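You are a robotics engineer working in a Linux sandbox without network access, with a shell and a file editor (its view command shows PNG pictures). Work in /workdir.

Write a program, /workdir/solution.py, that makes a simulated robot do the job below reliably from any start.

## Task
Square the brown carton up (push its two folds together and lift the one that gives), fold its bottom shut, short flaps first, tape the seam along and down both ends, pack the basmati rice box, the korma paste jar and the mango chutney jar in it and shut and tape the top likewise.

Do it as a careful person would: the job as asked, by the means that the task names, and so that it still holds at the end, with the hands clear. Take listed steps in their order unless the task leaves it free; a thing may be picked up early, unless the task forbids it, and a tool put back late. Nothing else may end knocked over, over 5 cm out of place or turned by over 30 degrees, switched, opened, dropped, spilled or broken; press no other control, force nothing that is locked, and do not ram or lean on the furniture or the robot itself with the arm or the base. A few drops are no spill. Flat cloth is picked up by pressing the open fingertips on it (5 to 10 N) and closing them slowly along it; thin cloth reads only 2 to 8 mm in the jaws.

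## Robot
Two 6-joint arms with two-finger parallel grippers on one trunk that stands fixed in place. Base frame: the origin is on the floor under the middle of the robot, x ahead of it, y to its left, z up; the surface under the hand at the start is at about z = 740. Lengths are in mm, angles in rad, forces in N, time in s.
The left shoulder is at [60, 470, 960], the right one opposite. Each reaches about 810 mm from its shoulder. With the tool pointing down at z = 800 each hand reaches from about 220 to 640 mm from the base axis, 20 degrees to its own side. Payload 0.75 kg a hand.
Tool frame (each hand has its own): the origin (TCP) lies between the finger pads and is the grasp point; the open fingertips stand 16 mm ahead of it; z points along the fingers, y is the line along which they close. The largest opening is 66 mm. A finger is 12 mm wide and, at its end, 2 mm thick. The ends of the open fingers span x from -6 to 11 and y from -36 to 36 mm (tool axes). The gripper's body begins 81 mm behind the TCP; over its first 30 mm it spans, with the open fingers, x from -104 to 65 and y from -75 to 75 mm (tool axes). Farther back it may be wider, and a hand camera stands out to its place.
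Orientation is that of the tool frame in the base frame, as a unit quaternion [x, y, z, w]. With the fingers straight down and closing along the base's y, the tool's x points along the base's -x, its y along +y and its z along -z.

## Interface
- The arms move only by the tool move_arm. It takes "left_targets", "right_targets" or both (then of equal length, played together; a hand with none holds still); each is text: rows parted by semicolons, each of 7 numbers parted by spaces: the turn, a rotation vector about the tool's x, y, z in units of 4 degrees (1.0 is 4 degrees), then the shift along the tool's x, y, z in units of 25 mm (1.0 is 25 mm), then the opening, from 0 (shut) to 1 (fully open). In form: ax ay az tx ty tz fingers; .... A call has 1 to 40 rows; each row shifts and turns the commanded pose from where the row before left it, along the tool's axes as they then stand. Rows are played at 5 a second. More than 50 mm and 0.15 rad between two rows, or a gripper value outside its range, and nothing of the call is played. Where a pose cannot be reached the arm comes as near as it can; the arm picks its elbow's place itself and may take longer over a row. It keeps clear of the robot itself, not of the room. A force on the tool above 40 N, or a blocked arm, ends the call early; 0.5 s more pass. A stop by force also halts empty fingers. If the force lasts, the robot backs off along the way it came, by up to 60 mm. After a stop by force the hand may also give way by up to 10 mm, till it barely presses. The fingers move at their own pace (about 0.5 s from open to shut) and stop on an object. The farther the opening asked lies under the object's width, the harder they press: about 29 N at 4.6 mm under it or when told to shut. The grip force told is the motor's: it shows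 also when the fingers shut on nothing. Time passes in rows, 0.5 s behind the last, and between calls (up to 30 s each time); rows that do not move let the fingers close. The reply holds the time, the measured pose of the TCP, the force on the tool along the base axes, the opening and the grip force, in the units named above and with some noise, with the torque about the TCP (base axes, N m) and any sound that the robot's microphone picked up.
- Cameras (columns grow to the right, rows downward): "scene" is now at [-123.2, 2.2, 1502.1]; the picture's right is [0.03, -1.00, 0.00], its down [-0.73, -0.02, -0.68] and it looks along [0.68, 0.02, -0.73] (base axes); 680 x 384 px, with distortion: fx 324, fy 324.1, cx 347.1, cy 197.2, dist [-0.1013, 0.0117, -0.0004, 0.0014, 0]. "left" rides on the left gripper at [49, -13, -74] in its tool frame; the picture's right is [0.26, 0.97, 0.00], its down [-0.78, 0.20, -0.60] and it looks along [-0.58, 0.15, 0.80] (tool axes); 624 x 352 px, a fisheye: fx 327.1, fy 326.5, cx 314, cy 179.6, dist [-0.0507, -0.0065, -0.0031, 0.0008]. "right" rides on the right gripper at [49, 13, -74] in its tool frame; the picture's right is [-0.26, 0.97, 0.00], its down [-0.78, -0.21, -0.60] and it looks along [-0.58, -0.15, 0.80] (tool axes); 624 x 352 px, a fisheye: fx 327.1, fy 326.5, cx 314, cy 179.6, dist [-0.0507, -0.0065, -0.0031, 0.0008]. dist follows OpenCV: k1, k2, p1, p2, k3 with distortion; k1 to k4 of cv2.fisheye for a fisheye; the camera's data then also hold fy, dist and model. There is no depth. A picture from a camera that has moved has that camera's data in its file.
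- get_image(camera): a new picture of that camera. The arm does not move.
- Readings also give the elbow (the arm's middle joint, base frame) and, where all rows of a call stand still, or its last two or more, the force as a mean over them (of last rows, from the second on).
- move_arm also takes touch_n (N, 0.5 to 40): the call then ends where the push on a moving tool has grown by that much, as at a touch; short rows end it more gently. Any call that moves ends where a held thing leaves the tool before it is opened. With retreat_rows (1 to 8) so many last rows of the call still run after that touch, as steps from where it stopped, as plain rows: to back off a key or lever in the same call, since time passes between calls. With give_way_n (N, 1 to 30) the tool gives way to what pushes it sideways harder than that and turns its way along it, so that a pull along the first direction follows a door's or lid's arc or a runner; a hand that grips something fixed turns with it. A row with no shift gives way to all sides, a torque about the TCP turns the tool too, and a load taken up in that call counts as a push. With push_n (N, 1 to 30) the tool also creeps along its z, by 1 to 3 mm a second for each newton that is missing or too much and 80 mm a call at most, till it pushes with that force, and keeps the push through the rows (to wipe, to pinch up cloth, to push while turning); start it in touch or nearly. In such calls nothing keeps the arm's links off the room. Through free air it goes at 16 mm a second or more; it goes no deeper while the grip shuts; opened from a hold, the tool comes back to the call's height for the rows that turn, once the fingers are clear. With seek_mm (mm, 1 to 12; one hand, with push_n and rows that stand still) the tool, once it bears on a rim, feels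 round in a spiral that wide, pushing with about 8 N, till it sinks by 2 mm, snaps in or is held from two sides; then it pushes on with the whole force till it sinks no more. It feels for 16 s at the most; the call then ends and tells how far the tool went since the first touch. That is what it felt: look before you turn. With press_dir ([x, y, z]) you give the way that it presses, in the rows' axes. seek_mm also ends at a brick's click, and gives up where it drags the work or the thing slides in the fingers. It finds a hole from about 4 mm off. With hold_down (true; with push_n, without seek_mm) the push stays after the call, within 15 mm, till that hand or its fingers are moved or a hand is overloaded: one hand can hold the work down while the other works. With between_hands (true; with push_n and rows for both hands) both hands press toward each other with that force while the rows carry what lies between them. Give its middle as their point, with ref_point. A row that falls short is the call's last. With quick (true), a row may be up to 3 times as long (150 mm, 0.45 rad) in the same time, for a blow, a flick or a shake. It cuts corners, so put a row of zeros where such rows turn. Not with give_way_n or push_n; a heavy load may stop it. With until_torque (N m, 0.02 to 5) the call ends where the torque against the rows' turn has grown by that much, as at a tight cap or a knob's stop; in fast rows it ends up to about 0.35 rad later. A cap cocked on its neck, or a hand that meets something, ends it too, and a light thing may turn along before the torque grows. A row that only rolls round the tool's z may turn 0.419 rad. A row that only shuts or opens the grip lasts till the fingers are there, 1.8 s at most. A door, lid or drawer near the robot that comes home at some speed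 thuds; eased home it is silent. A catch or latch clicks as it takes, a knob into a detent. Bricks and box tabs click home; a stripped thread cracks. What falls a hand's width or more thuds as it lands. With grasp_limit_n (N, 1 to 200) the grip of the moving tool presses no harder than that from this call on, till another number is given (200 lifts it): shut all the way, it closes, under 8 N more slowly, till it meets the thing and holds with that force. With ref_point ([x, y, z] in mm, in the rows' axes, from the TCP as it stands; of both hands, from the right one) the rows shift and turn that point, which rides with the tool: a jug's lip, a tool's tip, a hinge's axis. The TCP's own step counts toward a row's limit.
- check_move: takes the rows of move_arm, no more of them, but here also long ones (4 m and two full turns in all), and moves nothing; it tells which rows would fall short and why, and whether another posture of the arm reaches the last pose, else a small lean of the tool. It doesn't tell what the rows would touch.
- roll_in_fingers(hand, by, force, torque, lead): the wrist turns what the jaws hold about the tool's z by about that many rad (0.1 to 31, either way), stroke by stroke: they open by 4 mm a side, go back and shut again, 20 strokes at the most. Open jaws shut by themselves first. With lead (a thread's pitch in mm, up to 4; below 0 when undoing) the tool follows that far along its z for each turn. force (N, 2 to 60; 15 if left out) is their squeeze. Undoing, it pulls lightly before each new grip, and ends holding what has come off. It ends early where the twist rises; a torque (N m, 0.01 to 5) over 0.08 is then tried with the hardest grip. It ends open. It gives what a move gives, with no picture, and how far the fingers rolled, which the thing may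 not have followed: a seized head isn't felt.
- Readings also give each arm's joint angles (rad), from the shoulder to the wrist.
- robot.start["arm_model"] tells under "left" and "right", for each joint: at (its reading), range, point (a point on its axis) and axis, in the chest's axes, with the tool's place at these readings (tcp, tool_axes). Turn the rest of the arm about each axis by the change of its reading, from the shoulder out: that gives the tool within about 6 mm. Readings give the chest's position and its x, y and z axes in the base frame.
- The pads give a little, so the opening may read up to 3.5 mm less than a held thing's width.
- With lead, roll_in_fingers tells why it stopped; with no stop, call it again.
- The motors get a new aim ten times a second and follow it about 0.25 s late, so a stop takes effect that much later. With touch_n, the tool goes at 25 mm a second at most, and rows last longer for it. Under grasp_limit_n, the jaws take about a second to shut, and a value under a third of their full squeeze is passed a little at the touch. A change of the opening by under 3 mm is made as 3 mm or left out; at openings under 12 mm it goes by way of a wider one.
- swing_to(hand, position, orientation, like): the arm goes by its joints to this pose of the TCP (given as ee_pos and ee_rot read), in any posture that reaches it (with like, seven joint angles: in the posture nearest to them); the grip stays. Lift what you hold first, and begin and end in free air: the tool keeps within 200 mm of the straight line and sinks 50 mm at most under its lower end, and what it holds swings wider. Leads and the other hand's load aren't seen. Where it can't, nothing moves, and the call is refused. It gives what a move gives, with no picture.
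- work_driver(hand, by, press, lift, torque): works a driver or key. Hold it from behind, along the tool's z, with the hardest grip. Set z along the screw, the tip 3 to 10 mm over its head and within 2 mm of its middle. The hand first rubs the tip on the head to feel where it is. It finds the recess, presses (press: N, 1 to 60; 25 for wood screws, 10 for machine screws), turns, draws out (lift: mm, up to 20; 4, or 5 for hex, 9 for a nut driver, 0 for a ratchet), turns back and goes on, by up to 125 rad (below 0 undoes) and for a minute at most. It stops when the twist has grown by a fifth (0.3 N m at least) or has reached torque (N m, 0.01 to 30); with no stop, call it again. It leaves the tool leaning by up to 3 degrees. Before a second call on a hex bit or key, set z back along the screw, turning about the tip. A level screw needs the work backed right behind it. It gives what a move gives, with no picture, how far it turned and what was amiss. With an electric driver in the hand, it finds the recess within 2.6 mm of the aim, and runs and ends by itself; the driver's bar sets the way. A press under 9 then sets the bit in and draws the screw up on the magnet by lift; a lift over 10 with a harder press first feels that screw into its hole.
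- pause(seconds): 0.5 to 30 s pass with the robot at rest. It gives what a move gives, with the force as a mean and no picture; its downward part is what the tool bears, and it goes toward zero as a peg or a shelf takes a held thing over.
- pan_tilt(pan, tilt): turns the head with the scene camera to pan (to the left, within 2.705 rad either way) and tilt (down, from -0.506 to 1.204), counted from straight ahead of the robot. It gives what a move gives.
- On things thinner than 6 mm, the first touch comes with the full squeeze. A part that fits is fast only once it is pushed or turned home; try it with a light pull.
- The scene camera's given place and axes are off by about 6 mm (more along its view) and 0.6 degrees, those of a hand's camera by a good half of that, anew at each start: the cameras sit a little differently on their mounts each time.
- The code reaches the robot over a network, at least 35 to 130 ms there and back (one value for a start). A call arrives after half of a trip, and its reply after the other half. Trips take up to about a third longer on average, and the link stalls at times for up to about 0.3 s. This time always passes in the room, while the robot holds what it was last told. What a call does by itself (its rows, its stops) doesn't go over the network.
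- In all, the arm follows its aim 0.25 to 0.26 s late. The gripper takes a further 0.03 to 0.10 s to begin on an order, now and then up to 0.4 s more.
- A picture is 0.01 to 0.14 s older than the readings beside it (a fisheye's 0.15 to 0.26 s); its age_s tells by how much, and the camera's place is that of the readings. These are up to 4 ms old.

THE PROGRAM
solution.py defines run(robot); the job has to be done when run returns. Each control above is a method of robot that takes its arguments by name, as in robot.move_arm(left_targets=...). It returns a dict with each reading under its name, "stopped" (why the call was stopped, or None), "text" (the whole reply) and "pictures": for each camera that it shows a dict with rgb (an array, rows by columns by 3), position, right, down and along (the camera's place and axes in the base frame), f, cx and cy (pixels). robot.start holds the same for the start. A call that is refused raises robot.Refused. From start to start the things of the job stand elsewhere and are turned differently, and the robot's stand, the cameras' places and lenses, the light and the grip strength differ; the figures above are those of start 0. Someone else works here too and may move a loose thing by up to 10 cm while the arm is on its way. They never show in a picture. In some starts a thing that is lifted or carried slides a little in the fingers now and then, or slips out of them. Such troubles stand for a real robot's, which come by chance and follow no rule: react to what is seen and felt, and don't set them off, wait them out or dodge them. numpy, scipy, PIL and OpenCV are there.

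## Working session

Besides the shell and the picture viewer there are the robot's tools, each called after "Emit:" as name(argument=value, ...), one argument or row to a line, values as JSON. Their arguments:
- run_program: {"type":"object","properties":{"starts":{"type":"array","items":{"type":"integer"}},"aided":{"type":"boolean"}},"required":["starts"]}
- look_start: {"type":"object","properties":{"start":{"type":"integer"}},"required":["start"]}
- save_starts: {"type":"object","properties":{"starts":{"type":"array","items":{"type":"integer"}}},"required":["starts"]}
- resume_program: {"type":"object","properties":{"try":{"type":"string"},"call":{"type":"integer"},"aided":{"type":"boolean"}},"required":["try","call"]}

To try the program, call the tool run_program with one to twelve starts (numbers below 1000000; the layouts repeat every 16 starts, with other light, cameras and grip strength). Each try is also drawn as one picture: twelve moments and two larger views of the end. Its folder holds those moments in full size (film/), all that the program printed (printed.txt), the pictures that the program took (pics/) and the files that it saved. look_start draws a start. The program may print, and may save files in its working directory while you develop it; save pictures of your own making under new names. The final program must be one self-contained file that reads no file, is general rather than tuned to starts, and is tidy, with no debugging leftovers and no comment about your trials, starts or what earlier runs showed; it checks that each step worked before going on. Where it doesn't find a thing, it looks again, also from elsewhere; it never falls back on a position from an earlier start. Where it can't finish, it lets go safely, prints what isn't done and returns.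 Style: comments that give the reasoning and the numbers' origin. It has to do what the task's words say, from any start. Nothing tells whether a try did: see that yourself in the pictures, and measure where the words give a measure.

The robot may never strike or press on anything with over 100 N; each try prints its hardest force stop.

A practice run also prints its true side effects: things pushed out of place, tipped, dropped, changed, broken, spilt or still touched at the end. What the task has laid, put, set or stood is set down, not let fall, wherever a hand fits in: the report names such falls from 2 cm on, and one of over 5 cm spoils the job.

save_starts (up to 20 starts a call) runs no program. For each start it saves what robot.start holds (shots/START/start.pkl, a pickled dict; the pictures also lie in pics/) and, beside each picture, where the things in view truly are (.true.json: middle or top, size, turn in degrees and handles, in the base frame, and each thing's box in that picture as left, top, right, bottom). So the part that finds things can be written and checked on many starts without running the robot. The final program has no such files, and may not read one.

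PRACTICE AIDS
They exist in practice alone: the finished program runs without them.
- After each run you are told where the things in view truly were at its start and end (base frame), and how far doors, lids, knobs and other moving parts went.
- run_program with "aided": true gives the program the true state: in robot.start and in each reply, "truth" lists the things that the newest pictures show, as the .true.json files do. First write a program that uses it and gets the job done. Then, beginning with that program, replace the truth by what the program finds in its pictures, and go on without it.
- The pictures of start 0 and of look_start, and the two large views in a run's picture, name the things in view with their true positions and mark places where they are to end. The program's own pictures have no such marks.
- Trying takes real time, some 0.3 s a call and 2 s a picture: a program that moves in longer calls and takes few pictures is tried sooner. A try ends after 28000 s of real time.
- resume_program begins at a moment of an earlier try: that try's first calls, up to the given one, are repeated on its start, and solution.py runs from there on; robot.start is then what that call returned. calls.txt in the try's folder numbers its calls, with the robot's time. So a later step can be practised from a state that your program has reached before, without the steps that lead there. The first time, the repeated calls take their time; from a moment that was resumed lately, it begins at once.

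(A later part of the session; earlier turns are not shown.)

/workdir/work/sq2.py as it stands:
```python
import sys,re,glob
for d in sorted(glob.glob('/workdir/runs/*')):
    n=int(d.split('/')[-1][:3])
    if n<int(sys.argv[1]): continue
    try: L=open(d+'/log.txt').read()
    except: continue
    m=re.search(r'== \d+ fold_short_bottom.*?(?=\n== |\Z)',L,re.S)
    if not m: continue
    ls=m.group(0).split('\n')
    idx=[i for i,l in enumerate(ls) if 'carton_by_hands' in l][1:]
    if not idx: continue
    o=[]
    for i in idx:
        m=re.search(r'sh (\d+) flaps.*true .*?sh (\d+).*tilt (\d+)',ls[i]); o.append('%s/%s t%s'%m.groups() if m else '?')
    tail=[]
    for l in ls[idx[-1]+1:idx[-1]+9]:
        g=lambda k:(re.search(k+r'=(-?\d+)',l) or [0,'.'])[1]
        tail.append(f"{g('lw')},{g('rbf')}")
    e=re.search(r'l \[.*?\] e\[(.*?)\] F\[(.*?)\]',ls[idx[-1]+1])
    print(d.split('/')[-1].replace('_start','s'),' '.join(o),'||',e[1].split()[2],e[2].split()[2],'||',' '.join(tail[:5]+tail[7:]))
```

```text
truly, at the start (base frame, mm): brown carton middle [445.0, -105.0, 742.0], turned -90.0 degrees; basmati rice box middle [484.0, 146.0, 773.0], turned 132.0 degrees; brown carton inside top [400.0, -105.0, 818.0], turned -90.0 degrees; korma paste jar middle [313.0, 103.0, 773.0], turned 172.0 degrees; mango chutney jar middle [619.0, 138.0, 773.0], turned -79.0 degrees; lid middle [313.0, 103.0, 802.0], turned 172.0 degrees; brown carton left bottom flap middle [360.0, -70.0, 748.0], turned to 0.0 degrees (shut 90.0, open 0.0); brown carton front bottom flap middle [356.0, -105.0, 742.0], turned to 0.0 degrees (shut 90.0, open 0.0); brown carton left wall middle [445.0, -70.0, 748.0], turned to 2.0 degrees (shut 90.0, open 0.0); brown carton back bottom flap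 middle [356.0, -255.0, 751.0], turned to 0.0 degrees (shut 90.0, open 0.0); brown carton back wall middle [445.0, -255.0, 751.0], turned to 178.0 degrees (shut 90.0, open 0.0); brown carton left top flap middle [530.0, -70.0, 748.0], turned to 0.0 degrees (shut 90.0, open 0.0); brown carton front top flap middle [534.0, -105.0, 742.0], turned to 0.0 degrees (shut 90.0, open 0.0); brown carton back top flap middle [534.0, -255.0, 751.0], turned to 0.0 degrees (shut 90.0, open 0.0); gold star middle [445.0, 345.0, 777.0], turned -90.0 degrees; lid middle [619.0, 138.0, 802.0], turned -79.0 degrees
truly, at the end (base frame, mm): brown carton middle [394.0, 15.0, 792.0], turned -31.0 degrees; wooden bead middle [380.0, 468.0, 752.0], turned 90.0 degrees; wooden bead middle [380.0, 530.0, 752.0], turned 90.0 degrees; wooden bead middle [380.0, 406.0, 752.0], turned 90.0 degrees; wooden bead middle [442.0, 499.0, 752.0], turned 90.0 degrees; wooden bead middle [442.0, 437.0, 752.0], turned 90.0 degrees; red tape gun middle [460.0, -520.0, 769.0], turned 11.0 degrees; gold star middle [445.0, 345.0, 777.0], turned -90.0 degrees; white candle middle [532.0, 463.0, 773.0], turned 90.0 degrees; red candle middle [532.0, 508.0, 773.0], turned 90.0 degrees; white candle middle [532.0, 418.0, 773.0], turned 90.0 degrees; red candle middle [532.0, 373.0, 773.0], turned 90.0 degrees; red candle middle [577.0, 463.0, 773.0], turned 90.0 degrees; red candle middle [577.0, 508.0, 773.0], turned 90.0 degrees; white candle middle [577.0, 418.0, 773.0], turned 90.0 degrees; candle holder middle [555.0, 440.0, 748.0], turned -90.0 degrees
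truly, parts that move: brown carton left bottom flap turns from 90 (shut) to 0 (open) degrees: 0 at the start, 0 to 151.3 on the way, 89.7 at the end; brown carton front bottom flap turns from 90 (shut) to 0 (open) degrees: 0 at the start, 0 to 90.6 on the way, 90 at the end; brown carton left wall turns from 90 (shut) to 0 (open) degrees: 2 at the start, 2 to 135 on the way, 88.8 at the end; brown carton back bottom flap turns from 90 (shut) to 0 (open) degrees: 0 at the start, -4.2 to 90.6 on the way, 90 at the end; brown carton back wall turns from 90 (shut) to 0 (open) degrees: 178 at the start, 45 to 178 on the way, 91.2 at the end; brown carton left top flap turns from 90 (shut) to 0 (open) degrees: 0 at the start, -72.3 to 109.1 on the way, 90 at the end; brown carton front top flap turns from 90 (shut) to 0 (open) degrees: 0 at the start, -72.5 to 90.3 on the way, 90.3 at the end; brown carton back top flap turns from 90 (shut) to 0 (open) degrees: 0 at the start, -78.9 to 90.4 on the way, 90.2 at the end

start 111: the program ran to its end; ended at 1087 s after 502 calls; force stops 0; side effects: none; picture: runs/157_start111/film.png
truly, at the start (base frame, mm): brown carton middle [437.0, -145.0, 742.0], turned -89.0 degrees; basmati rice box middle [556.0, 176.0, 773.0], turned -138.0 degrees; brown carton inside top [392.0, -146.0, 818.0], turned -89.0 degrees; korma paste jar middle [387.0, 24.0, 773.0], turned 79.0 degrees; mango chutney jar middle [299.0, 35.0, 773.0], turned 11.0 degrees; lid middle [299.0, 35.0, 802.0], turned 11.0 degrees; lid middle [387.0, 24.0, 802.0], turned 79.0 degrees; brown carton back bottom flap middle [351.0, -296.0, 751.0], turned to 0.0 degrees (shut 90.0, open 0.0); brown carton front bottom flap middle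 [348.0, -146.0, 742.0], turned to 0.0 degrees (shut 90.0, open 0.0); brown carton back wall middle [439.0, -295.0, 751.0], turned to 178.0 degrees (shut 90.0, open 0.0); brown carton left bottom flap middle [352.0, -111.0, 748.0], turned to 0.0 degrees (shut 90.0, open 0.0); brown carton left wall middle [436.0, -110.0, 748.0], turned to 2.0 degrees (shut 90.0, open 0.0); brown carton back top flap middle [528.0, -293.0, 751.0], turned to 0.0 degrees (shut 90.0, open 0.0); brown carton front top flap middle [526.0, -143.0, 742.0], turned to 0.0 degrees (shut 90.0, open 0.0); brown carton left top flap middle [521.0, -108.0, 748.0], turned to 0.0 degrees (shut 90.0, open 0.0); gold star middle [445.0, 245.0, 777.0], turned -90.0 degrees
truly, at the end (base frame, mm): brown carton middle [389.0, 12.0, 792.0], turned -31.0 degrees; wooden bead middle [380.0, 430.0, 752.0], turned 90.0 degrees; wooden bead middle [380.0, 368.0, 752.0], turned 90.0 degrees; wooden bead middle [442.0, 399.0, 752.0], turned 90.0 degrees; wooden bead middle [380.0, 306.0, 752.0], turned 90.0 degrees; wooden bead middle [442.0, 337.0, 752.0], turned 90.0 degrees; red candle middle [532.0, 408.0, 773.0], turned 90.0 degrees; red tree stand middle [485.0, 610.0, 855.0], turned -90.0 degrees; white candle middle [532.0, 363.0, 773.0], turned 90.0 degrees; gold star middle [445.0, 245.0, 777.0], turned -90.0 degrees; white candle middle [532.0, 318.0, 773.0], turned 90.0 degrees; red candle middle [577.0, 408.0, 773.0], turned 90.0 degrees; red candle middle [577.0, 363.0, 773.0], turned 90.0 degrees; red candle middle [532.0, 273.0, 773.0], turned 90.0 degrees; red tape gun middle [553.0, -601.0, 769.0], turned 14.0 degrees; candle holder middle [555.0, 340.0, 748.0], turned -90.0 degrees
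truly, parts that move: brown carton back bottom flap turns from 90 (shut) to 0 (open) degrees: 0 at the start, -3.1 to 90.5 on the way, 90 at the end; brown carton front bottom flap turns from 90 (shut) to 0 (open) degrees: 0 at the start, 0 to 90.5 on the way, 90 at the end; brown carton back wall turns from 90 (shut) to 0 (open) degrees: 178 at the start, 45 to 178 on the way, 90.8 at the end; brown carton left bottom flap turns from 90 (shut) to 0 (open) degrees: 0 at the start, 0 to 151 on the way, 89.7 at the end; brown carton left wall turns from 90 (shut) to 0 (open) degrees: 2 at the start, 2 to 135 on the way, 89.2 at the end; brown carton back top flap turns from 90 (shut) to 0 (open) degrees: 0 at the start, -75.4 to 90.7 on the way, 88.6 at the end; brown carton front top flap turns from 90 (shut) to 0 (open) degrees: 0 at the start, -76.3 to 90.4 on the way, 90.3 at the end; brown carton left top flap turns from 90 (shut) to 0 (open) degrees: 0 at the start, -72.4 to 108.9 on the way, 90 at the end

start 112: the program ran to its end; ended at 1128 s after 539 calls; force stops 0; side effects: none; picture: runs/157_start112/film.png
truly, at the start (base frame, mm): brown carton middle [404.0, -145.0, 742.0], turned -99.0 degrees; basmati rice box middle [599.0, 146.0, 773.0], turned 169.0 degrees; brown carton inside top [360.0, -138.0, 818.0], turned -99.0 degrees; korma paste jar middle [384.0, 104.0, 773.0], turned -155.0 degrees; mango chutney jar middle [480.0, 38.0, 773.0], turned 110.0 degrees; lid middle [384.0, 104.0, 802.0], turned -155.0 degrees; lid middle [480.0, 38.0, 802.0], turned 110.0 degrees; brown carton left bottom flap middle [326.0, -97.0, 748.0], turned to 0.0 degrees (shut 90.0, open 0.0); brown carton front bottom flap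 middle [317.0, -131.0, 742.0], turned to 0.0 degrees (shut 90.0, open 0.0); brown carton left wall middle [410.0, -111.0, 748.0], turned to 2.0 degrees (shut 90.0, open 0.0); brown carton back bottom flap middle [293.0, -279.0, 751.0], turned to 0.0 degrees (shut 90.0, open 0.0); brown carton back wall middle [380.0, -293.0, 751.0], turned to 178.0 degrees (shut 90.0, open 0.0); gold star middle [445.0, 295.0, 777.0], turned -90.0 degrees; brown carton left top flap middle [494.0, -125.0, 748.0], turned to 0.0 degrees (shut 90.0, open 0.0); brown carton front top flap middle [492.0, -160.0, 742.0], turned to 0.0 degrees (shut 90.0, open 0.0); wooden bead middle [380.0, 356.0, 752.0], turned 90.0 degrees
truly, at the end (base frame, mm): brown carton middle [388.0, 13.0, 792.0], turned -32.0 degrees; wooden bead middle [380.0, 480.0, 752.0], turned 90.0 degrees; wooden bead middle [380.0, 418.0, 752.0], turned 90.0 degrees; wooden bead middle [380.0, 356.0, 752.0], turned 90.0 degrees; red tape gun middle [440.0, -520.0, 769.0], turned 5.0 degrees; wooden bead middle [442.0, 449.0, 752.0], turned 90.0 degrees; wooden bead middle [442.0, 387.0, 752.0], turned 90.0 degrees; gold star middle [445.0, 295.0, 777.0], turned -90.0 degrees; red candle middle [532.0, 458.0, 773.0], turned 90.0 degrees; white candle middle [532.0, 413.0, 773.0], turned 90.0 degrees; white candle middle [532.0, 368.0, 773.0], turned 90.0 degrees; red tree stand middle [485.0, 660.0, 855.0], turned -90.0 degrees; red candle middle [532.0, 323.0, 773.0], turned 90.0 degrees; red candle middle [577.0, 458.0, 773.0], turned 90.0 degrees; red candle middle [577.0, 413.0, 773.0], turned 90.0 degrees; candle holder middle [555.0, 390.0, 748.0], turned -90.0 degrees
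truly, parts that move: brown carton left bottom flap turns from 90 (shut) to 0 (open) degrees: 0 at the start, -0.6 to 149.8 on the way, 89.7 at the end; brown carton front bottom flap turns from 90 (shut) to 0 (open) degrees: 0 at the start, -0.5 to 90.4 on the way, 90 at the end; brown carton left wall turns from 90 (shut) to 0 (open) degrees: 2 at the start, 2 to 135 on the way, 88.7 at the end; brown carton back bottom flap turns from 90 (shut) to 0 (open) degrees: 0 at the start, -2.7 to 90.4 on the way, 90 at the end; brown carton back wall turns from 90 (shut) to 0 (open) degrees: 178 at the start, 45 to 178 on the way, 91.3 at the end; brown carton left top flap turns from 90 (shut) to 0 (open) degrees: 0 at the start, -69.9 to 110 on the way, 90 at the end; brown carton front top flap turns from 90 (shut) to 0 (open) degrees: 0 at the start, -75.9 to 90.3 on the way, 90.3 at the end; brown carton back top flap turns from 90 (shut) to 0 (open) degrees: 0 at the start, -76.3 to 90.4 on the way, 90.2 at the end

start 113: the program ran to its end; ended at 1181 s after 535 calls; force stops 0; side effects: none; picture: runs/157_start113/film.png
truly, at the start (base frame, mm): brown carton middle [393.0, -140.0, 742.0], turned -100.0 degrees; basmati rice box middle [548.0, 122.0, 773.0], turned -7.0 degrees; brown carton inside top [349.0, -133.0, 818.0], turned -100.0 degrees; korma paste jar middle [419.0, 52.0, 773.0], turned 98.0 degrees; mango chutney jar middle [389.0, 157.0, 773.0], turned 29.0 degrees; lid middle [389.0, 157.0, 802.0], turned 29.0 degrees; lid middle [419.0, 52.0, 802.0], turned 98.0 degrees; gold star middle [395.0, 345.0, 777.0], turned -90.0 degrees; brown carton left bottom flap middle [315.0, -92.0, 748.0], turned to 0.0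 degrees (shut 90.0, open 0.0); brown carton front bottom flap middle [305.0, -126.0, 742.0], turned to 0.0 degrees (shut 90.0, open 0.0); brown carton left wall middle [399.0, -106.0, 748.0], turned to 2.0 degrees (shut 90.0, open 0.0); brown carton back bottom flap middle [280.0, -273.0, 751.0], turned to 0.0 degrees (shut 90.0, open 0.0); brown carton back wall middle [368.0, -288.0, 751.0], turned to 178.0 degrees (shut 90.0, open 0.0); brown carton left top flap middle [482.0, -120.0, 748.0], turned to 0.0 degrees (shut 90.0, open 0.0); brown carton front top flap middle [480.0, -155.0, 742.0], turned to 0.0 degrees (shut 90.0, open 0.0); red candle middle [482.0, 373.0, 773.0], turned 90.0 degrees
truly, at the end (base frame, mm): brown carton middle [391.0, 14.0, 792.0], turned -31.0 degrees; wooden bead middle [330.0, 468.0, 752.0], turned 90.0 degrees; wooden bead middle [330.0, 530.0, 752.0], turned 90.0 degrees; wooden bead middle [330.0, 406.0, 752.0], turned 90.0 degrees; wooden bead middle [392.0, 499.0, 752.0], turned 90.0 degrees; wooden bead middle [392.0, 437.0, 752.0], turned 90.0 degrees; red tape gun middle [423.0, -510.0, 769.0], turned 10.0 degrees; gold star middle [395.0, 345.0, 777.0], turned -90.0 degrees; white candle middle [482.0, 463.0, 773.0], turned 90.0 degrees; red candle middle [482.0, 508.0, 773.0], turned 90.0 degrees; white candle middle [482.0, 418.0, 773.0], turned 90.0 degrees; red candle middle [482.0, 373.0, 773.0], turned 90.0 degrees; red candle middle [527.0, 463.0, 773.0], turned 90.0 degrees; red candle middle [527.0, 508.0, 773.0], turned 90.0 degrees; white candle middle [527.0, 418.0, 773.0], turned 90.0 degrees; candle holder middle [505.0, 440.0, 748.0], turned -90.0 degrees
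truly, parts that move: brown carton left bottom flap turns from 90 (shut) to 0 (open) degrees: 0 at the start, -13.8 to 153.1 on the way, 89.7 at the end; brown carton front bottom flap turns from 90 (shut) to 0 (open) degrees: 0 at the start, 0 to 90.6 on the way, 90 at the end; brown carton left wall turns from 90 (shut) to 0 (open) degrees: 2 at the start, 2 to 135 on the way, 89.9 at the end; brown carton back bottom flap turns from 90 (shut) to 0 (open) degrees: 0 at the start, -14 to 90.6 on the way, 90 at the end; brown carton back wall turns from 90 (shut) to 0 (open) degrees: 178 at the start, 45 to 178 on the way, 90.1 at the end; brown carton left top flap turns from 90 (shut) to 0 (open) degrees: 0 at the start, -72.2 to 108.8 on the way, 90 at the end; brown carton front top flap turns from 90 (shut) to 0 (open) degrees: 0 at the start, -75.8 to 90.3 on the way, 90.3 at the end; brown carton back top flap turns from 90 (shut) to 0 (open) degrees: 0 at the start, -76.7 to 91 on the way, 90.2 at the end

start 114: the program ran to its end; ended at 1070 s after 487 calls; force stops 0; side effects: none; picture: runs/157_start114/film.png
truly, at the start (base frame, mm): brown carton middle [401.0, -248.0, 742.0], turned -102.0 degrees; basmati rice box middle [400.0, 42.0, 773.0], turned 103.0 degrees; brown carton inside top [357.0, -239.0, 818.0], turned -102.0 degrees; korma paste jar middle [312.0, 194.0, 773.0], turned 125.0 degrees; mango chutney jar middle [545.0, 93.0, 773.0], turned -130.0 degrees; lid middle [312.0, 194.0, 802.0], turned 125.0 degrees; brown carton left bottom flap middle [325.0, -196.0, 748.0], turned to 0.0 degrees (shut 90.0, open 0.0); brown carton left wall middle [408.0, -214.0, 748.0], turned to 2.0 degrees (shut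 90.0, open 0.0); lid middle [545.0, 93.0, 802.0], turned -130.0 degrees; brown carton front bottom flap middle [314.0, -229.0, 742.0], turned to 0.0 degrees (shut 90.0, open 0.0); gold star middle [395.0, 245.0, 777.0], turned -90.0 degrees; brown carton left top flap middle [491.0, -232.0, 748.0], turned to 0.0 degrees (shut 90.0, open 0.0); brown carton front top flap middle [487.0, -267.0, 742.0], turned to 0.0 degrees (shut 90.0, open 0.0); brown carton back bottom flap middle [282.0, -376.0, 751.0], turned to 0.0 degrees (shut 90.0, open 0.0); brown carton back wall middle [369.0, -395.0, 751.0], turned to 178.0 degrees (shut 90.0, open 0.0); red candle middle [482.0, 273.0, 773.0], turned 90.0 degrees
truly, at the end (base frame, mm): brown carton middle [395.0, 12.0, 792.0], turned -31.0 degrees; wooden bead middle [330.0, 430.0, 752.0], turned 90.0 degrees; wooden bead middle [330.0, 368.0, 752.0], turned 90.0 degrees; wooden bead middle [392.0, 399.0, 752.0], turned 90.0 degrees; red candle middle [482.0, 408.0, 773.0], turned 90.0 degrees; wooden bead middle [392.0, 337.0, 752.0], turned 90.0 degrees; wooden bead middle [330.0, 306.0, 752.0], turned 90.0 degrees; white candle middle [482.0, 363.0, 773.0], turned 90.0 degrees; red tree stand middle [435.0, 610.0, 855.0], turned -90.0 degrees; red tape gun middle [458.0, -615.0, 769.0], turned 13.0 degrees; red candle middle [527.0, 408.0, 773.0], turned 90.0 degrees; white candle middle [482.0, 318.0, 773.0], turned 90.0 degrees; gold star middle [396.0, 244.0, 777.0], turned -92.0 degrees; red candle middle [527.0, 363.0, 773.0], turned 90.0 degrees; red candle middle [482.0, 273.0, 773.0], turned 90.0 degrees; candle holder middle [505.0, 340.0, 748.0], turned -90.0 degrees
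truly, parts that move: brown carton left bottom flap turns from 90 (shut) to 0 (open) degrees: 0 at the start, 0 to 149.8 on the way, 89.7 at the end; brown carton left wall turns from 90 (shut) to 0 (open) degrees: 2 at the start, 2 to 135 on the way, 87.4 at the end; brown carton front bottom flap turns from 90 (shut) to 0 (open) degrees: 0 at the start, 0 to 90.5 on the way, 90 at the end; brown carton left top flap turns from 90 (shut) to 0 (open) degrees: 0 at the start, -74.6 to 109.2 on the way, 90 at the end; brown carton front top flap turns from 90 (shut) to 0 (open) degrees: 0 at the start, -75.1 to 90.3 on the way, 90.3 at the end; brown carton back bottom flap turns from 90 (shut) to 0 (open) degrees: 0 at the start, -2.6 to 90.5 on the way, 90 at the end; brown carton back wall turns from 90 (shut) to 0 (open) degrees: 178 at the start, 45 to 178 on the way, 92.6 at the end; brown carton back top flap turns from 90 (shut) to 0 (open) degrees: 0 at the start, -79.9 to 90.4 on the way, 90.2 at the end

start 115: the program ran to its end; ended at 1020 s after 456 calls; force stops 0; side effects: none; picture: runs/157_start115/film.png
truly, at the start (base frame, mm): brown carton middle [445.0, -55.0, 742.0], turned -90.0 degrees; basmati rice box middle [561.0, 149.0, 773.0], turned 129.0 degrees; brown carton inside top [400.0, -55.0, 818.0], turned -90.0 degrees; korma paste jar middle [395.0, 218.0, 773.0], turned 142.0 degrees; mango chutney jar middle [500.0, 273.0, 773.0], turned -144.0 degrees; lid middle [395.0, 218.0, 802.0], turned 142.0 degrees; lid middle [500.0, 273.0, 802.0], turned -144.0 degrees; brown carton front bottom flap middle [356.0, -55.0, 742.0], turned to 0.0 degrees (shut 90.0, open 0.0); brown carton left bottom flap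 middle [360.0, -20.0, 748.0], turned to 0.0 degrees (shut 90.0, open 0.0); brown carton back bottom flap middle [356.0, -205.0, 751.0], turned to 0.0 degrees (shut 90.0, open 0.0); brown carton left wall middle [445.0, -20.0, 748.0], turned to 2.0 degrees (shut 90.0, open 0.0); brown carton back wall middle [445.0, -205.0, 751.0], turned to 178.0 degrees (shut 90.0, open 0.0); gold star middle [445.0, 395.0, 777.0], turned -90.0 degrees; brown carton left top flap middle [530.0, -20.0, 748.0], turned to 0.0 degrees (shut 90.0, open 0.0); brown carton front top flap middle [534.0, -55.0, 742.0], turned to 0.0 degrees (shut 90.0, open 0.0); brown carton back top flap middle [534.0, -205.0, 751.0], turned to 0.0 degrees (shut 90.0, open 0.0)
truly, at the end (base frame, mm): brown carton middle [393.0, 11.0, 792.0], turned -32.0 degrees; wooden bead middle [380.0, 456.0, 752.0], turned 90.0 degrees; wooden bead middle [380.0, 518.0, 752.0], turned 90.0 degrees; gold star middle [445.0, 395.0, 777.0], turned -90.0 degrees; wooden bead middle [380.0, 580.0, 752.0], turned 90.0 degrees; wooden bead middle [442.0, 487.0, 752.0], turned 90.0 degrees; wooden bead middle [442.0, 549.0, 752.0], turned 90.0 degrees; red tape gun middle [459.0, -470.0, 769.0], turned 11.0 degrees; white candle middle [532.0, 468.0, 773.0], turned 90.0 degrees; red candle middle [532.0, 423.0, 773.0], turned 90.0 degrees; white candle middle [532.0, 513.0, 773.0], turned 90.0 degrees; red candle middle [532.0, 558.0, 773.0], turned 90.0 degrees; white candle middle [577.0, 468.0, 773.0], turned 90.0 degrees; white candle middle [577.0, 423.0, 773.0], turned 90.0 degrees; red candle middle [577.0, 513.0, 773.0], turned 90.0 degrees; candle holder middle [555.0, 490.0, 748.0], turned -90.0 degrees
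truly, parts that move: brown carton front bottom flap turns from 90 (shut) to 0 (open) degrees: 0 at the start, -0.6 to 90.6 on the way, 90 at the end; brown carton left bottom flap turns from 90 (shut) to 0 (open) degrees: 0 at the start, 0 to 149.7 on the way, 89.9 at the end; brown carton back bottom flap turns from 90 (shut) to 0 (open) degrees: 0 at the start, -2.8 to 90.6 on the way, 90 at the end; brown carton left wall turns from 90 (shut) to 0 (open) degrees: 2 at the start, 2 to 135 on the way, 87.4 at the end; brown carton back wall turns from 90 (shut) to 0 (open) degrees: 178 at the start, 45 to 178 on the way, 92.6 at the end; brown carton left top flap turns from 90 (shut) to 0 (open) degrees: 0 at the start, -74 to 110.6 on the way, 90 at the end; brown carton front top flap turns from 90 (shut) to 0 (open) degrees: 0 at the start, -74.5 to 90.3 on the way, 90.3 at the end; brown carton back top flap turns from 90 (shut) to 0 (open) degrees: 0 at the start, -78.9 to 90.4 on the way, 88.8 at the end
```

```bash
cd /workdir; ./st; python3 work/sq2.py 157
```

```text
## 157_start104 1:calibrate 2:room 3:right_good 
    >>[50] heard: thud
!! [50] row 8 (left hand): the held thing left the tool :: put:1421 < make_room:1573
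      mango jar score 0.46 LOW
      mango jar score 0.35 LOW
!! [76] the mango jar is nowhere to be seen :: goods:1143 < next_step:1301
!! [91] the mango jar is nowhere to be seen :: goods:1143 < next_step:1301
!! END [106] GiveUp('patience') :: count:2378
## 157_start105 1:calibrate 2:room 3:room 4:fetch 5:room 6:fetch 7:open_up 8:stand_up 9:short 10:long 11:tape 12:g 13:ok 14:tip_over 15:set_upright 16:splay 17:pack 18:pack 19:pack 20:top 21:tape 22:g 23:ok done 
## 157_start106 1:calibrate 2:room 3:fetch 4:open_up 5:stand_up 6:short 7:long 8:tape 9:g 10:ok 11:tip_over 12:set_upright 13:splay 14:pack 15:pack 16:pack 17:top 18:tape 19:g 20:ok done 
## 157_start107 1:calibrate 2:room 3:room 4:fetch 5:open_up 6:stand_up 7:short 8:long 9:tape 10:g 11:ok 12:tip_over 13:set_upright 14:splay 15:pack 16:pack 17:pack 18:top 19:tape 20:g 21:ok done 
   [4] carton EYE-OFF [-12.3  -2.4] -0.2
## 157_start108 1:calibrate 2:room 3:room 4:fetch 5:open_up 6:stand_up 7:short 8:long 9:tape 10:g 11:ok 12:tip_over 13:set_upright 14:splay 15:pack 16:pack 17:pack 18:top 19:tape 20:g 21:ok done 
   [4] carton EYE-OFF [-13.8  24.1] -0.9
## 157_start109 1:calibrate 2:room 3:fetch 4:open_up 5:stand_up 6:short 7:long 8:tape 9:g 10:ok 11:tip_over 12:set_upright 13:splay 14:pack 15:pack 16:pack 17:top 18:tape 19:g 20:ok done 
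   [4] carton EYE-OFF [-9.3  7.6] 0.4
## 157_start110 1:calibrate 2:room 3:room 4:room 5:fetch 6:open_up 7:stand_up 8:short 9:long 10:tape 11:g 12:ok 13:tip_over 14:set_upright 15:splay 16:pack 17:pack 18:pack 19:top 20:tape 21:g 22:ok done 
   [4] carton EYE-OFF [-8.5  8.8] -0.2
## 157_start111 1:calibrate 2:room 3:room 4:room 5:fetch 6:fetch 7:open_up 8:stand_up 9:short 10:long 11:tape 12:g 13:ok 14:tip_over 15:set_upright 16:splay 17:pack 18:pack 19:pack 20:top 21:tape 22:g 23:ok done 
## 157_start112 1:calibrate 2:room 3:room 4:room 5:fetch 6:fetch 7:open_up 8:stand_up 9:short 10:long 11:tape 12:g 13:ok 14:tip_over 15:set_upright 16:splay 17:pack 18:right_good 19:pack 20:pack 21:pack 22:top 23:tape 24:g 25:g 26:ok done 
   [4] carton EYE-OFF [-1.9 15.3] -0.2
!! [329] row 7 (left hand): the held thing left the tool :: put:1421 < pack:1589
!! [507] row 7 (right hand): the held thing left the tool :: put_gun_back:1986 < tape:2153
## 157_start113 1:calibrate 2:room 3:room 4:room 5:fetch 6:fetch 7:open_up 8:stand_up 9:short 10:short 11:long 12:tape 13:g 14:ok 15:tip_over 16:set_upright 17:splay 18:pack 19:pack 20:pack 21:top 22:tape 23:g 24:ok done 
   [4] carton EYE-OFF [-10.2 -15.6] 0.4
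## 157_start114 1:calibrate 2:room 3:room 4:fetch 5:fetch 6:open_up 7:stand_up 8:short 9:long 10:tape 11:g 12:ok 13:tip_over 14:set_upright 15:splay 16:pack 17:pack 18:pack 19:top 20:tape 21:g 22:ok done 
## 157_start115 1:calibrate 2:room 3:fetch 4:open_up 5:stand_up 6:short 7:long 8:tape 9:g 10:ok 11:tip_over 12:set_upright 13:splay 14:pack 15:pack 16:pack 17:top 18:tape 19:g 20:ok done 
   [4] carton EYE-OFF [-11.2  -6. ] -0.9
157s105 87/90 t0 92/92 t0 || 2 11 || 92,. 92,59 92,75 92,75 92,75 87,75
157s106 89/91 t0 || 2 16 || 91,. 90,60 90,74 91,74 91,74 87,75
157s107 91/93 t0 || 2 17 || 93,. 93,54 93,66 93,68 93,68 87,70
157s108 86/89 t0 91/92 t0 || 2 17 || 92,. 92,58 92,71 92,73 92,74 87,74
157s109 89/91 t0 || 2 14 || 91,. 91,56 91,72 92,72 92,72 87,72
157s110 89/91 t0 || 2 14 || 91,. 91,58 91,71 91,72 91,72 87,72
157s111 88/90 t0 || 2 16 || 90,. 90,61 90,72 91,74 91,74 87,74
157s112 90/92 t0 || 2 7 || 92,. 92,58 91,70 92,70 92,70 87,70
157s113 88/93 t0 || 2 16 || 93,. 92,62 92,74 92,74 92,74 85,44
157s114 88/90 t1 || 1 13 || 90,. 91,57 91,70 91,70 91,70 87,71
157s115 88/91 t0 || 2 14 || 91,. 91,55 91,72 91,72 91,72 87,73
```

```bash
cd /workdir && ls && wc -l src/*.py && ls -d tries/* 2>/dev/null | tail -15; ./st 157
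```

```text
__pycache__
bak
bld
dev
last
lg
mk
pics
rr
runs
shots
sl
solution.py
src
st
start0
tl
vis
work
   106 src/a_head.py
   286 src/b_arms.py
    43 src/c_model.py
    82 src/d1_camera.py
   109 src/d1_check.py
   267 src/d2_things.py
   173 src/d3_carton.py
   135 src/d4_eyes.py
  1045 src/e_job.py
  2246 total
## 157_start104 1:calibrate 2:room 3:right_good 
    >>[50] heard: thud
!! [50] row 8 (left hand): the held thing left the tool :: put:1421 < make_room:1573
      mango jar score 0.46 LOW
      mango jar score 0.35 LOW
!! [76] the mango jar is nowhere to be seen :: goods:1143 < next_step:1301
!! [91] the mango jar is nowhere to be seen :: goods:1143 < next_step:1301
!! END [106] GiveUp('patience') :: count:2378
## 157_start105 1:calibrate 2:room 3:room 4:fetch 5:room 6:fetch 7:open_up 8:stand_up 9:short 10:long 11:tape 12:g 13:ok 14:tip_over 15:set_upright 16:splay 17:pack 18:pack 19:pack 20:top 21:tape 22:g 23:ok done 
## 157_start106 1:calibrate 2:room 3:fetch 4:open_up 5:stand_up 6:short 7:long 8:tape 9:g 10:ok 11:tip_over 12:set_upright 13:splay 14:pack 15:pack 16:pack 17:top 18:tape 19:g 20:ok done 
## 157_start107 1:calibrate 2:room 3:room 4:fetch 5:open_up 6:stand_up 7:short 8:long 9:tape 10:g 11:ok 12:tip_over 13:set_upright 14:splay 15:pack 16:pack 17:pack 18:top 19:tape 20:g 21:ok done 
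   [4] carton EYE-OFF [-12.3  -2.4] -0.2
## 157_start108 1:calibrate 2:room 3:room 4:fetch 5:open_up 6:stand_up 7:short 8:long 9:tape 10:g 11:ok 12:tip_over 13:set_upright 14:splay 15:pack 16:pack 17:pack 18:top 19:tape 20:g 21:ok done 
   [4] carton EYE-OFF [-13.8  24.1] -0.9
## 157_start109 1:calibrate 2:room 3:fetch 4:open_up 5:stand_up 6:short 7:long 8:tape 9:g 10:ok 11:tip_over 12:set_upright 13:splay 14:pack 15:pack 16:pack 17:top 18:tape 19:g 20:ok done 
   [4] carton EYE-OFF [-9.3  7.6] 0.4
## 157_start110 1:calibrate 2:room 3:room 4:room 5:fetch 6:open_up 7:stand_up 8:short 9:long 10:tape 11:g 12:ok 13:tip_over 14:set_upright 15:splay 16:pack 17:pack 18:pack 19:top 20:tape 21:g 22:ok done 
   [4] carton EYE-OFF [-8.5  8.8] -0.2
## 157_start111 1:calibrate 2:room 3:room 4:room 5:fetch 6:fetch 7:open_up 8:stand_up 9:short 10:long 11:tape 12:g 13:ok 14:tip_over 15:set_upright 16:splay 17:pack 18:pack 19:pack 20:top 21:tape 22:g 23:ok done 
## 157_start112 1:calibrate 2:room 3:room 4:room 5:fetch 6:fetch 7:open_up 8:stand_up 9:short 10:long 11:tape 12:g 13:ok 14:tip_over 15:set_upright 16:splay 17:pack 18:right_good 19:pack 20:pack 21:pack 22:top 23:tape 24:g 25:g 26:ok done 
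   [4] carton EYE-OFF [-1.9 15.3] -0.2
!! [329] row 7 (left hand): the held thing left the tool :: put:1421 < pack:1589
!! [507] row 7 (right hand): the held thing left the tool :: put_gun_back:1986 < tape:2153
## 157_start113 1:calibrate 2:room 3:room 4:room 5:fetch 6:fetch 7:open_up 8:stand_up 9:short 10:short 11:long 12:tape 13:g 14:ok 15:tip_over 16:set_upright 17:splay 18:pack 19:pack 20:pack 21:top 22:tape 23:g 24:ok done 
   [4] carton EYE-OFF [-10.2 -15.6] 0.4
## 157_start114 1:calibrate 2:room 3:room 4:fetch 5:fetch 6:open_up 7:stand_up 8:short 9:long 10:tape 11:g 12:ok 13:tip_over 14:set_upright 15:splay 16:pack 17:pack 18:pack 19:top 20:tape 21:g 22:ok done 
## 157_start115 1:calibrate 2:room 3:fetch 4:open_up 5:stand_up 6:short 7:long 8:tape 9:g 10:ok 11:tip_over 12:set_upright 13:splay 14:pack 15:pack 16:pack 17:top 18:tape 19:g 20:ok done 
   [4] carton EYE-OFF [-11.2  -6. ] -0.9
```

```bash
cd /workdir && sed -n 1,330p src/e_job.py
```

```text
# ------------------------------------------------------------------------------------------------
# The job
# ------------------------------------------------------------------------------------------------

# Where the carton is worked on. Only near this place and turn do both hands reach all its flaps
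# and the tape gun both its end walls. The table's edge may be as far out as x = 300.
WORK = Frame((358, -50), 58)
LYING_AT = Frame((415, -85), 0)
STANDING_AT = Frame((352, -50), 0)
# What the carton and the left fingers sweep: while it lies, and while it is turned over.
SWEPT = ([LYING_AT.at(u, w, 0) for u in (-300, 135) for w in (-127, 127)] + [LYING_AT.at(240, 0, 0)]
         + [WORK.at(u, w, 0) for u in (-120, 120) for w in (-90, 170)])

MOST_TRIES = 8


def both(make):
    return {hand: make(hand, SIDE[hand]) for hand in HANDS}


def on_flap(hand, frame, outward, half, hinge, angle, radius, lean, camera, gap=6, aside=0):
    """Fingertips gap mm outside a flap that stands at an angle, radius mm from its hinge."""
    tip = (frame.c + outward * (half - radius * sin(angle) + gap * cos(angle))
           + Z * (hinge + radius * cos(angle) + gap * sin(angle)) + aside)
    return fingers_at(hand, tip, outward, lean, camera)


def on_short_flap(hand, frame, stance, angle, radius, lean, push=0, camera=-135, **more):
    """Only turned by 45 degrees does the gripper fit between the long flaps."""
    outward = SIDE[hand] * frame.u
    pose = on_flap(hand, frame, outward, HALF_LONG, HINGE[stance] - SHORT_DROP, angle, radius, lean, camera, **more)
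    return pose.shifted(overreach(hand, pose.p, -push * outward))


def on_long_flap(hand, frame, stance, angle, radius=60, gap=6, up=0):
    s = SIDE[hand]
    tip = frame.at(s * 18, s * (HALF_SHORT - radius * sin(angle) + gap * cos(angle)),
                   HINGE[stance] + radius * cos(angle) + gap * sin(angle) + up)
    return fingers_at(hand, tip, s * unit(WORK.u + 0.8 * WORK.w), 30, 180)


def pinching(frame, point, pitch, swung=0):
    """Jaws that close on a flap whose hinge runs along u, the fingers pitched down from w."""
    fingers = frame.w * cos(pitch) - Z * sin(pitch)
    return Pose(point, tool_axes(fingers, np.cross(frame.u, fingers)) @ turn(Y, swung))


class Job:
    """Chooses each step from what the eyes see, so a step that has failed comes up again by itself."""

    def __init__(self, robot):
        self.arms = Arms(robot)
        self.eyes = Eyes(self.arms)
        self.carton = self.expected = Carton(LYING, Frame((420, -150), 0), 2, (0,) * 8)
        self.goods, self.parked, self.packed, self.taped = {}, {}, [], []
        self.handled, self.astray = None, {}       # the good that the left hand is at; where it lost others
        self.lying_at = LYING_AT
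        self.good_rest = self.gun_rest = None      # where the thing in a hand goes back to
        self.gun_home, self.gun_moved = None, False
        self.roller = ROLLER
        self.tries = Counter()

    def expect(self, **changes):
        self.expected = self.expected._replace(**changes)

    def look(self, lost=False):
        self.carton = self.expected = self.eyes.carton(self.expected, self.carton, lost)
        return self.carton.frame

    def look_past_hands(self, **changes):
        self.carton = self.expected = self.eyes.carton_by_hands(self.carton._replace(**changes))
        return self.carton.frame

    def calibrate(self):
        self.eyes.calibrate(self.carton)

    def confirm(self):
        """Just before the hands touch: nobody has moved the carton since their ways were planned."""
        if not self.eyes.carton_by_hands(self.carton, 110).frame.near(self.carton.frame, 14, 6):
            raise Setback("the carton has been moved")

    def to_do(self):
        jobs = [("tape the bottom", BOTTOM_UP in self.taped), *((f"pack the {name}", name in self.packed) for name in GOODS),
                ("tape the top", UPRIGHT in self.taped), ("put the tape gun back", not self.gun_moved)]
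        return [job for job, done in jobs if not done]

    def next_step(self):
        carton = self.carton
        bottom, top = carton.flaps[:4], carton.flaps[4:]
        if not self.arms.offsets["left"].any() and self.tries["calibrate"] < 2:
            return self.calibrate
        if self.gun_moved and (self.tries["tidy_gun"] < 4 or UPRIGHT in self.taped):
            return self.tidy_gun
        if self.astray:
            return self.right_good
        if carton.stance == LYING:
            if carton.shear > 17:
                return self.stand_up
            self.goods = self.eyes.goods(GOODS, self.goods)
            if any(map(self.in_the_way, GOODS)):
                return self.make_room
            # The right hand needs 395 mm between the front wall's middle and the tape gun.
            self.lying_at = Frame((LYING_AT.c[0], max(LYING_AT.c[1], self.eyes.gun().c[1] + 395)), 0)
            return self.open_up if carton.frame.near(self.lying_at, 22, 7) else self.fetch
        if BOTTOM_UP not in self.taped:
            jammed = max(bottom[2:]) < 25 and self.tries["fold_long_bottom"] >= self.tries["fold_short_bottom"]
            if min(bottom[:2]) < 55 or jammed:
                return self.fold_short_bottom
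            return self.fold_long_bottom if min(bottom[2:]) < 25 else self.taping_step()
        if carton.stance != UPRIGHT:
            return self.tip_over if carton.stance == BOTTOM_UP else self.set_upright
        if not self.packed and max(top) > -14 and self.tries["splay"] < 2:
            return self.splay
        self.goods = self.eyes.goods([name for name in GOODS if name not in self.packed], self.goods)
        if self.goods:
            return self.make_room if any(map(self.in_the_way, self.goods)) else self.pack
        return self.fold_top if min(top[2:]) < 22 else self.taping_step()

    def work(self):
        self.arms.call("pan_tilt", pan=-0.04, tilt=0.88)
        for hand in HANDS:
            self.arms.put_at(hand, HOME[hand])
        self.go_on(lost=True)

    def go_on(self, lost):
        while self.to_do():
            name = "look"
            try:
                self.look(lost)
                step = self.next_step()
                name, lost = step.__name__, False
                self.count(name)
                step()
            except Setback as setback:
                print(f"{name}: {setback}")
                self.count("setback")
                self.stand_back()
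                lost = True

    def count(self, name):
        self.tries[name] += 1
        if self.tries[name] > MOST_TRIES * (2 if name == "setback" else 1):
            raise GiveUp(f"too many tries at {name.replace('_', ' ')}")

    def put_back(self):
        arms = self.arms
        if self.gun_rest and arms.holds("right"):
            # Drawn straight up, the gun pulls any tape that it has laid across its blade.
            arms.glide({"right": arms.raised("right", TABLE + 400)}, step=12)
            self.put_gun_back()
        if self.good_rest and arms.holds("left"):
            self.put(*self.good_rest, TABLE + 280)

    def stand_back(self):
        """Puts back what the hands carry, at a second try if need be, lets go of the carton and takes the arms home."""
        arms = self.arms
        for _ in range(2):
            with suppress(Setback):
                self.put_back()
        if self.handled:
            self.astray[self.handled] = level(arms.measured("left").p)
        self.handled = self.good_rest = self.gun_rest = None
        for hand in HANDS:
            with suppress(Setback):
                if arms.holds(hand):
                    arms.let_go({hand: min(1, (arms.width(hand) + 18) / OPENING)})
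            with suppress(Setback):
                arms.glide({hand: arms.raised(hand, TABLE + 300)}, step=14)
        for hand in HANDS:
            with suppress(Setback):
                arms.put_at(hand, HOME[hand])

    # --- goods ---------------------------------------------------------------------------------

    @staticmethod
    def grip_on(name, good):
        p = vec(good.p[0], good.p[1], TABLE + 57)
        if name == RICE:
            pose = either_way("left", Pose(p, tool_axes(-Z, heading(good.yaw + 90))), 0)
        else:
            pose = Pose(p, tool_axes(-Z, np.cross(Z, p - SHOULDER["left"])))
        return pose

    def pick(self, name):
        """Takes a good from above; gives how the hand leans on it and how high above its foot the hand holds it."""
        arms, good = self.arms, self.goods[name]
        self.handled, plain = name, self.grip_on(name, good)
        # Leaned about its fingertips, the hand keeps both of them as far from the top's edges as before.
        grip = within_reach("left", plain, pivot=TIP * Z)
        arms.swing({"left": within_reach("left", grip.shifted(190 * Z)).gripping(1)})
        for _ in range(3):
            hover = grip.shifted(Z * (48 + abs(grip.axes[2, 1]) * OPENING / 2))
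            arms.glide({"left": hover}, step=20, rest=1)
            arms.settle({"left": hover.p})
            # Hand and camera share whatever error the calibration has left, so it drops out.
            guess, good = good, self.eyes.good_under_hand(name, good)
            plain = plain.turned(Z, good.yaw - guess.yaw if name == RICE else 0).shifted(level(good.p - guess.p))
            grip = within_reach("left", plain.shifted(np.clip(good.p[2], -8, 8) * Z), pivot=TIP * Z)
            if norm(level(good.p - guess.p)) < 20:
                break
        miss = grip.p - arms.measured("left").p
        arms.glide({"left": Pose(arms.aim["left"].p + level(miss), grip.axes)}, step=8)
        for share in (0.7, 0.3):
            arms.shift({"left": share * miss[2] * Z}, step=8, rest=1)
            # In free air the hand hangs below its aim.
            if arms.measured("left").p[2] > arms.aim["left"].p[2] + 6:
                raise Setback(f"a finger stands on the {name}")
        arms.settle({"left": grip.p}, weights=(1, 1, 1))
        arms.grip({"left": 0})
        if not 36 < arms.width("left") < 58:
            raise Setback(f"the {name} is not in the jaws")
        held = arms.measured("left").p
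        self.good_rest = Pose(level(held) + TABLE * Z, grip.axes), held[2] - TABLE
        return plain.axes.T @ grip.axes, held[2] - TABLE

    def put(self, foot, height, over, aside=np.zeros(3)):
        """Carries the good at the height over, lowers it so far aside of its place, slides it there and sets it down."""
        arms = self.arms
        arms.glide({"left": arms.raised("left", over)}, step=15)
        arms.swing({"left": within_reach("left", foot.shifted(aside + Z * (over - foot.p[2])))}, step=25, spin=6)
        if self.in_carton(foot.p):
            self.confirm()

        def above(step):
            return within_reach("left", foot.shifted(step + height * Z), limit=FULL_STRETCH - 8)

        hover = above(aside + 75 * Z)
        arms.glide({"left": hover}, step=12, rest=1)
        arms.settle({"left": hover.p})
        low = arms.aim["left"].p - hover.p + 30 * Z
        arms.glide({"left": [above(low + aside), above(low)]}, step=8, rest=1)
        arms.set_down({"left": foot.p[2] + height})
        if arms.measured("left").p[2] > foot.p[2] + height + 22:
            raise Setback(f"the {self.handled} bears on something before it is down")
        self.good_rest = None
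        arms.let_go({"left": (arms.width("left") + 11) / OPENING})
        arms.glide({"left": arms.raised("left", over)}, step=12)
        self.handled = None

    def in_carton(self, point):
        return self.carton.stance == UPRIGHT and (abs(self.carton.frame.local(point)[:2]) < (HALF_LONG, HALF_SHORT)).all()

    def right_good(self):
        """A good that has slipped or was missed may lie on its side. It stays astray till it is no longer seen lying."""
        name = next(iter(self.astray))
        place = self.eyes.strayed_to(name, self.astray.pop(name))
        if self.in_carton(place):
            return self.packed.append(name)
        self.handled, self.goods[name] = name, self.goods[name]._replace(p=place)
        room = self.eyes.room(name, self.goods)
        good = self.eyes.lying(name, place)
        if good:
            ways = [heading(good.yaw + spin) for spin in ((90, -90) if name == RICE else (180,))]
            ends = good.p + 85 * np.array(ways)
            beyond_reach = np.maximum(0, np.linalg.norm(ends - level(SHOULDER["left"]), axis=1) - 560)
            way = ways[np.argmax(np.minimum(room(ends), 70) - beyond_reach / 2)]
            self.tip_up(name, good.p + LYING_HALF * way, way)
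            self.astray[name] = good.p
        self.arms.put_at("left", HOME["left"])
        self.handled = None

    def tip_up(self, name, edge, way):
        """Two fingertips, astride a jar, press 10 mm from the top's edge and draw it over the lower one.

        A jar follows them slowly round its arc. The light box slides away instead, unless the stroke is brisk.
        """
        arms, across = self.arms, np.cross(Z, way)
        top, lean, step, *stages = ((45, 10, 49, (8, -4), (54, -16), (80, -13)) if name == RICE else
                                    (49, 20, 5, (8, -4), (20, -10), (30, -20), (40, -27), (58, -16)))
        # On a stroke toward the trunk, the wrist stays back so that the gripper clears the base plate.
        lean += min(0, way[0]) * np.interp(edge[0], (270, 390), (40, 0))
        plain = either_way("left", Pose(edge + (TABLE + top + TIP) * Z, tool_axes(-Z, across), 28 / OPENING), 0)

        def at(ahead, up):
            return within_reach("left", plain.turned(across, lean, TIP * Z).shifted(ahead * way + up * Z), pivot=TIP * Z)

        hover = at(-10, 26)
        arms.swing({"left": at(-10, 110)})
        arms.glide({"left": hover}, step=15, rest=1)
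        arms.settle({"left": hover.p})
        lead = arms.aim["left"].p - hover.p
        arms.glide({"left": at(-10, -4).shifted(lead)}, step=5, rest=1)
        arms.glide({"left": [at(*stage).shifted(lead) for stage in stages]}, step=step, rest=1)
        arms.glide({"left": arms.raised("left", TABLE + 200)}, step=12)

    def off_the_work(self, points):
        """How far each point lies outside what the work sweeps, the flat carton's present place included."""
        corners = SWEPT + [self.carton.frame.at(u, w, 0) for u, w in ((135, -127), (235, 0), (135, 127))
                           if self.carton.stance == LYING]
        hull = cv2.convexHull(np.float32(corners)[:, :2].copy())
        return np.array([-cv2.pointPolygonTest(hull, (p[0], p[1]), True) for p in points])

    def too_far(self, name):
        """Only with the hand leaned can the arm reach it, and so it couldn't be put into the carton."""
        return stretch("left", self.grip_on(name, self.goods[name])) > STRETCH

    def in_the_way(self, name):
        good = self.goods[name]
        if name in self.parked and norm(good.p - self.parked[name].p) < 25:
            return False
        return self.too_far(name) or (self.carton.stance == LYING and
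                                      self.off_the_work(discs(name, good.p, good.yaw)).min() < JAR_RADIUS + 22)

    def parking(self, name, room):
        """The roomiest spot near the work, and outside it, where the hand can take the thing from straight above."""
        x, y = np.mgrid[260:620:8, 100:520:8]
        spots = np.stack([x.ravel(), y.ravel(), 0 * x.ravel()], 1).astype(float)
        reach = np.linalg.norm(spots - level(SHOULDER["left"]), axis=1)
        spots = spots[(reach > 235) & (reach < 550)]
        best = None
        for yaw in (90, 135, 0) if name == RICE else (0,):
            outside = np.min([self.off_the_work(disc) for disc in discs(name, spots, yaw)], 0) - JAR_RADIUS
            free = np.min([room(disc) for disc in discs(name, spots, yaw)], 0) - JAR_RADIUS
            cost = outside + 10 * np.maximum(0, 30 - free) + 40 * np.maximum(0, 36 - outside) + 1e5 * (free < 10)
            if name in self.parked:
                # It did not get or stay there, so another spot is better.
                cost += 300 * (np.linalg.norm(spots - self.parked[name].p, axis=1) < 40)
            if best is None or cost.min() < best[0]:
                best = cost.min(), Good(spots[cost.argmin()], yaw)
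        if best[0] >= 1e4:
            raise Setback(f"there is no room to put the {name} aside")
        return best[1]

    def beyond_grasp(self, name):
        """Leaned sideways by more than 26 degrees, the open jaws no longer fit over it."""
        with suppress(Setback):
            return abs(within_reach("left", self.grip_on(name, self.goods[name]), pivot=TIP * Z).axes[2, 1]) > sin(26)
        return True
```

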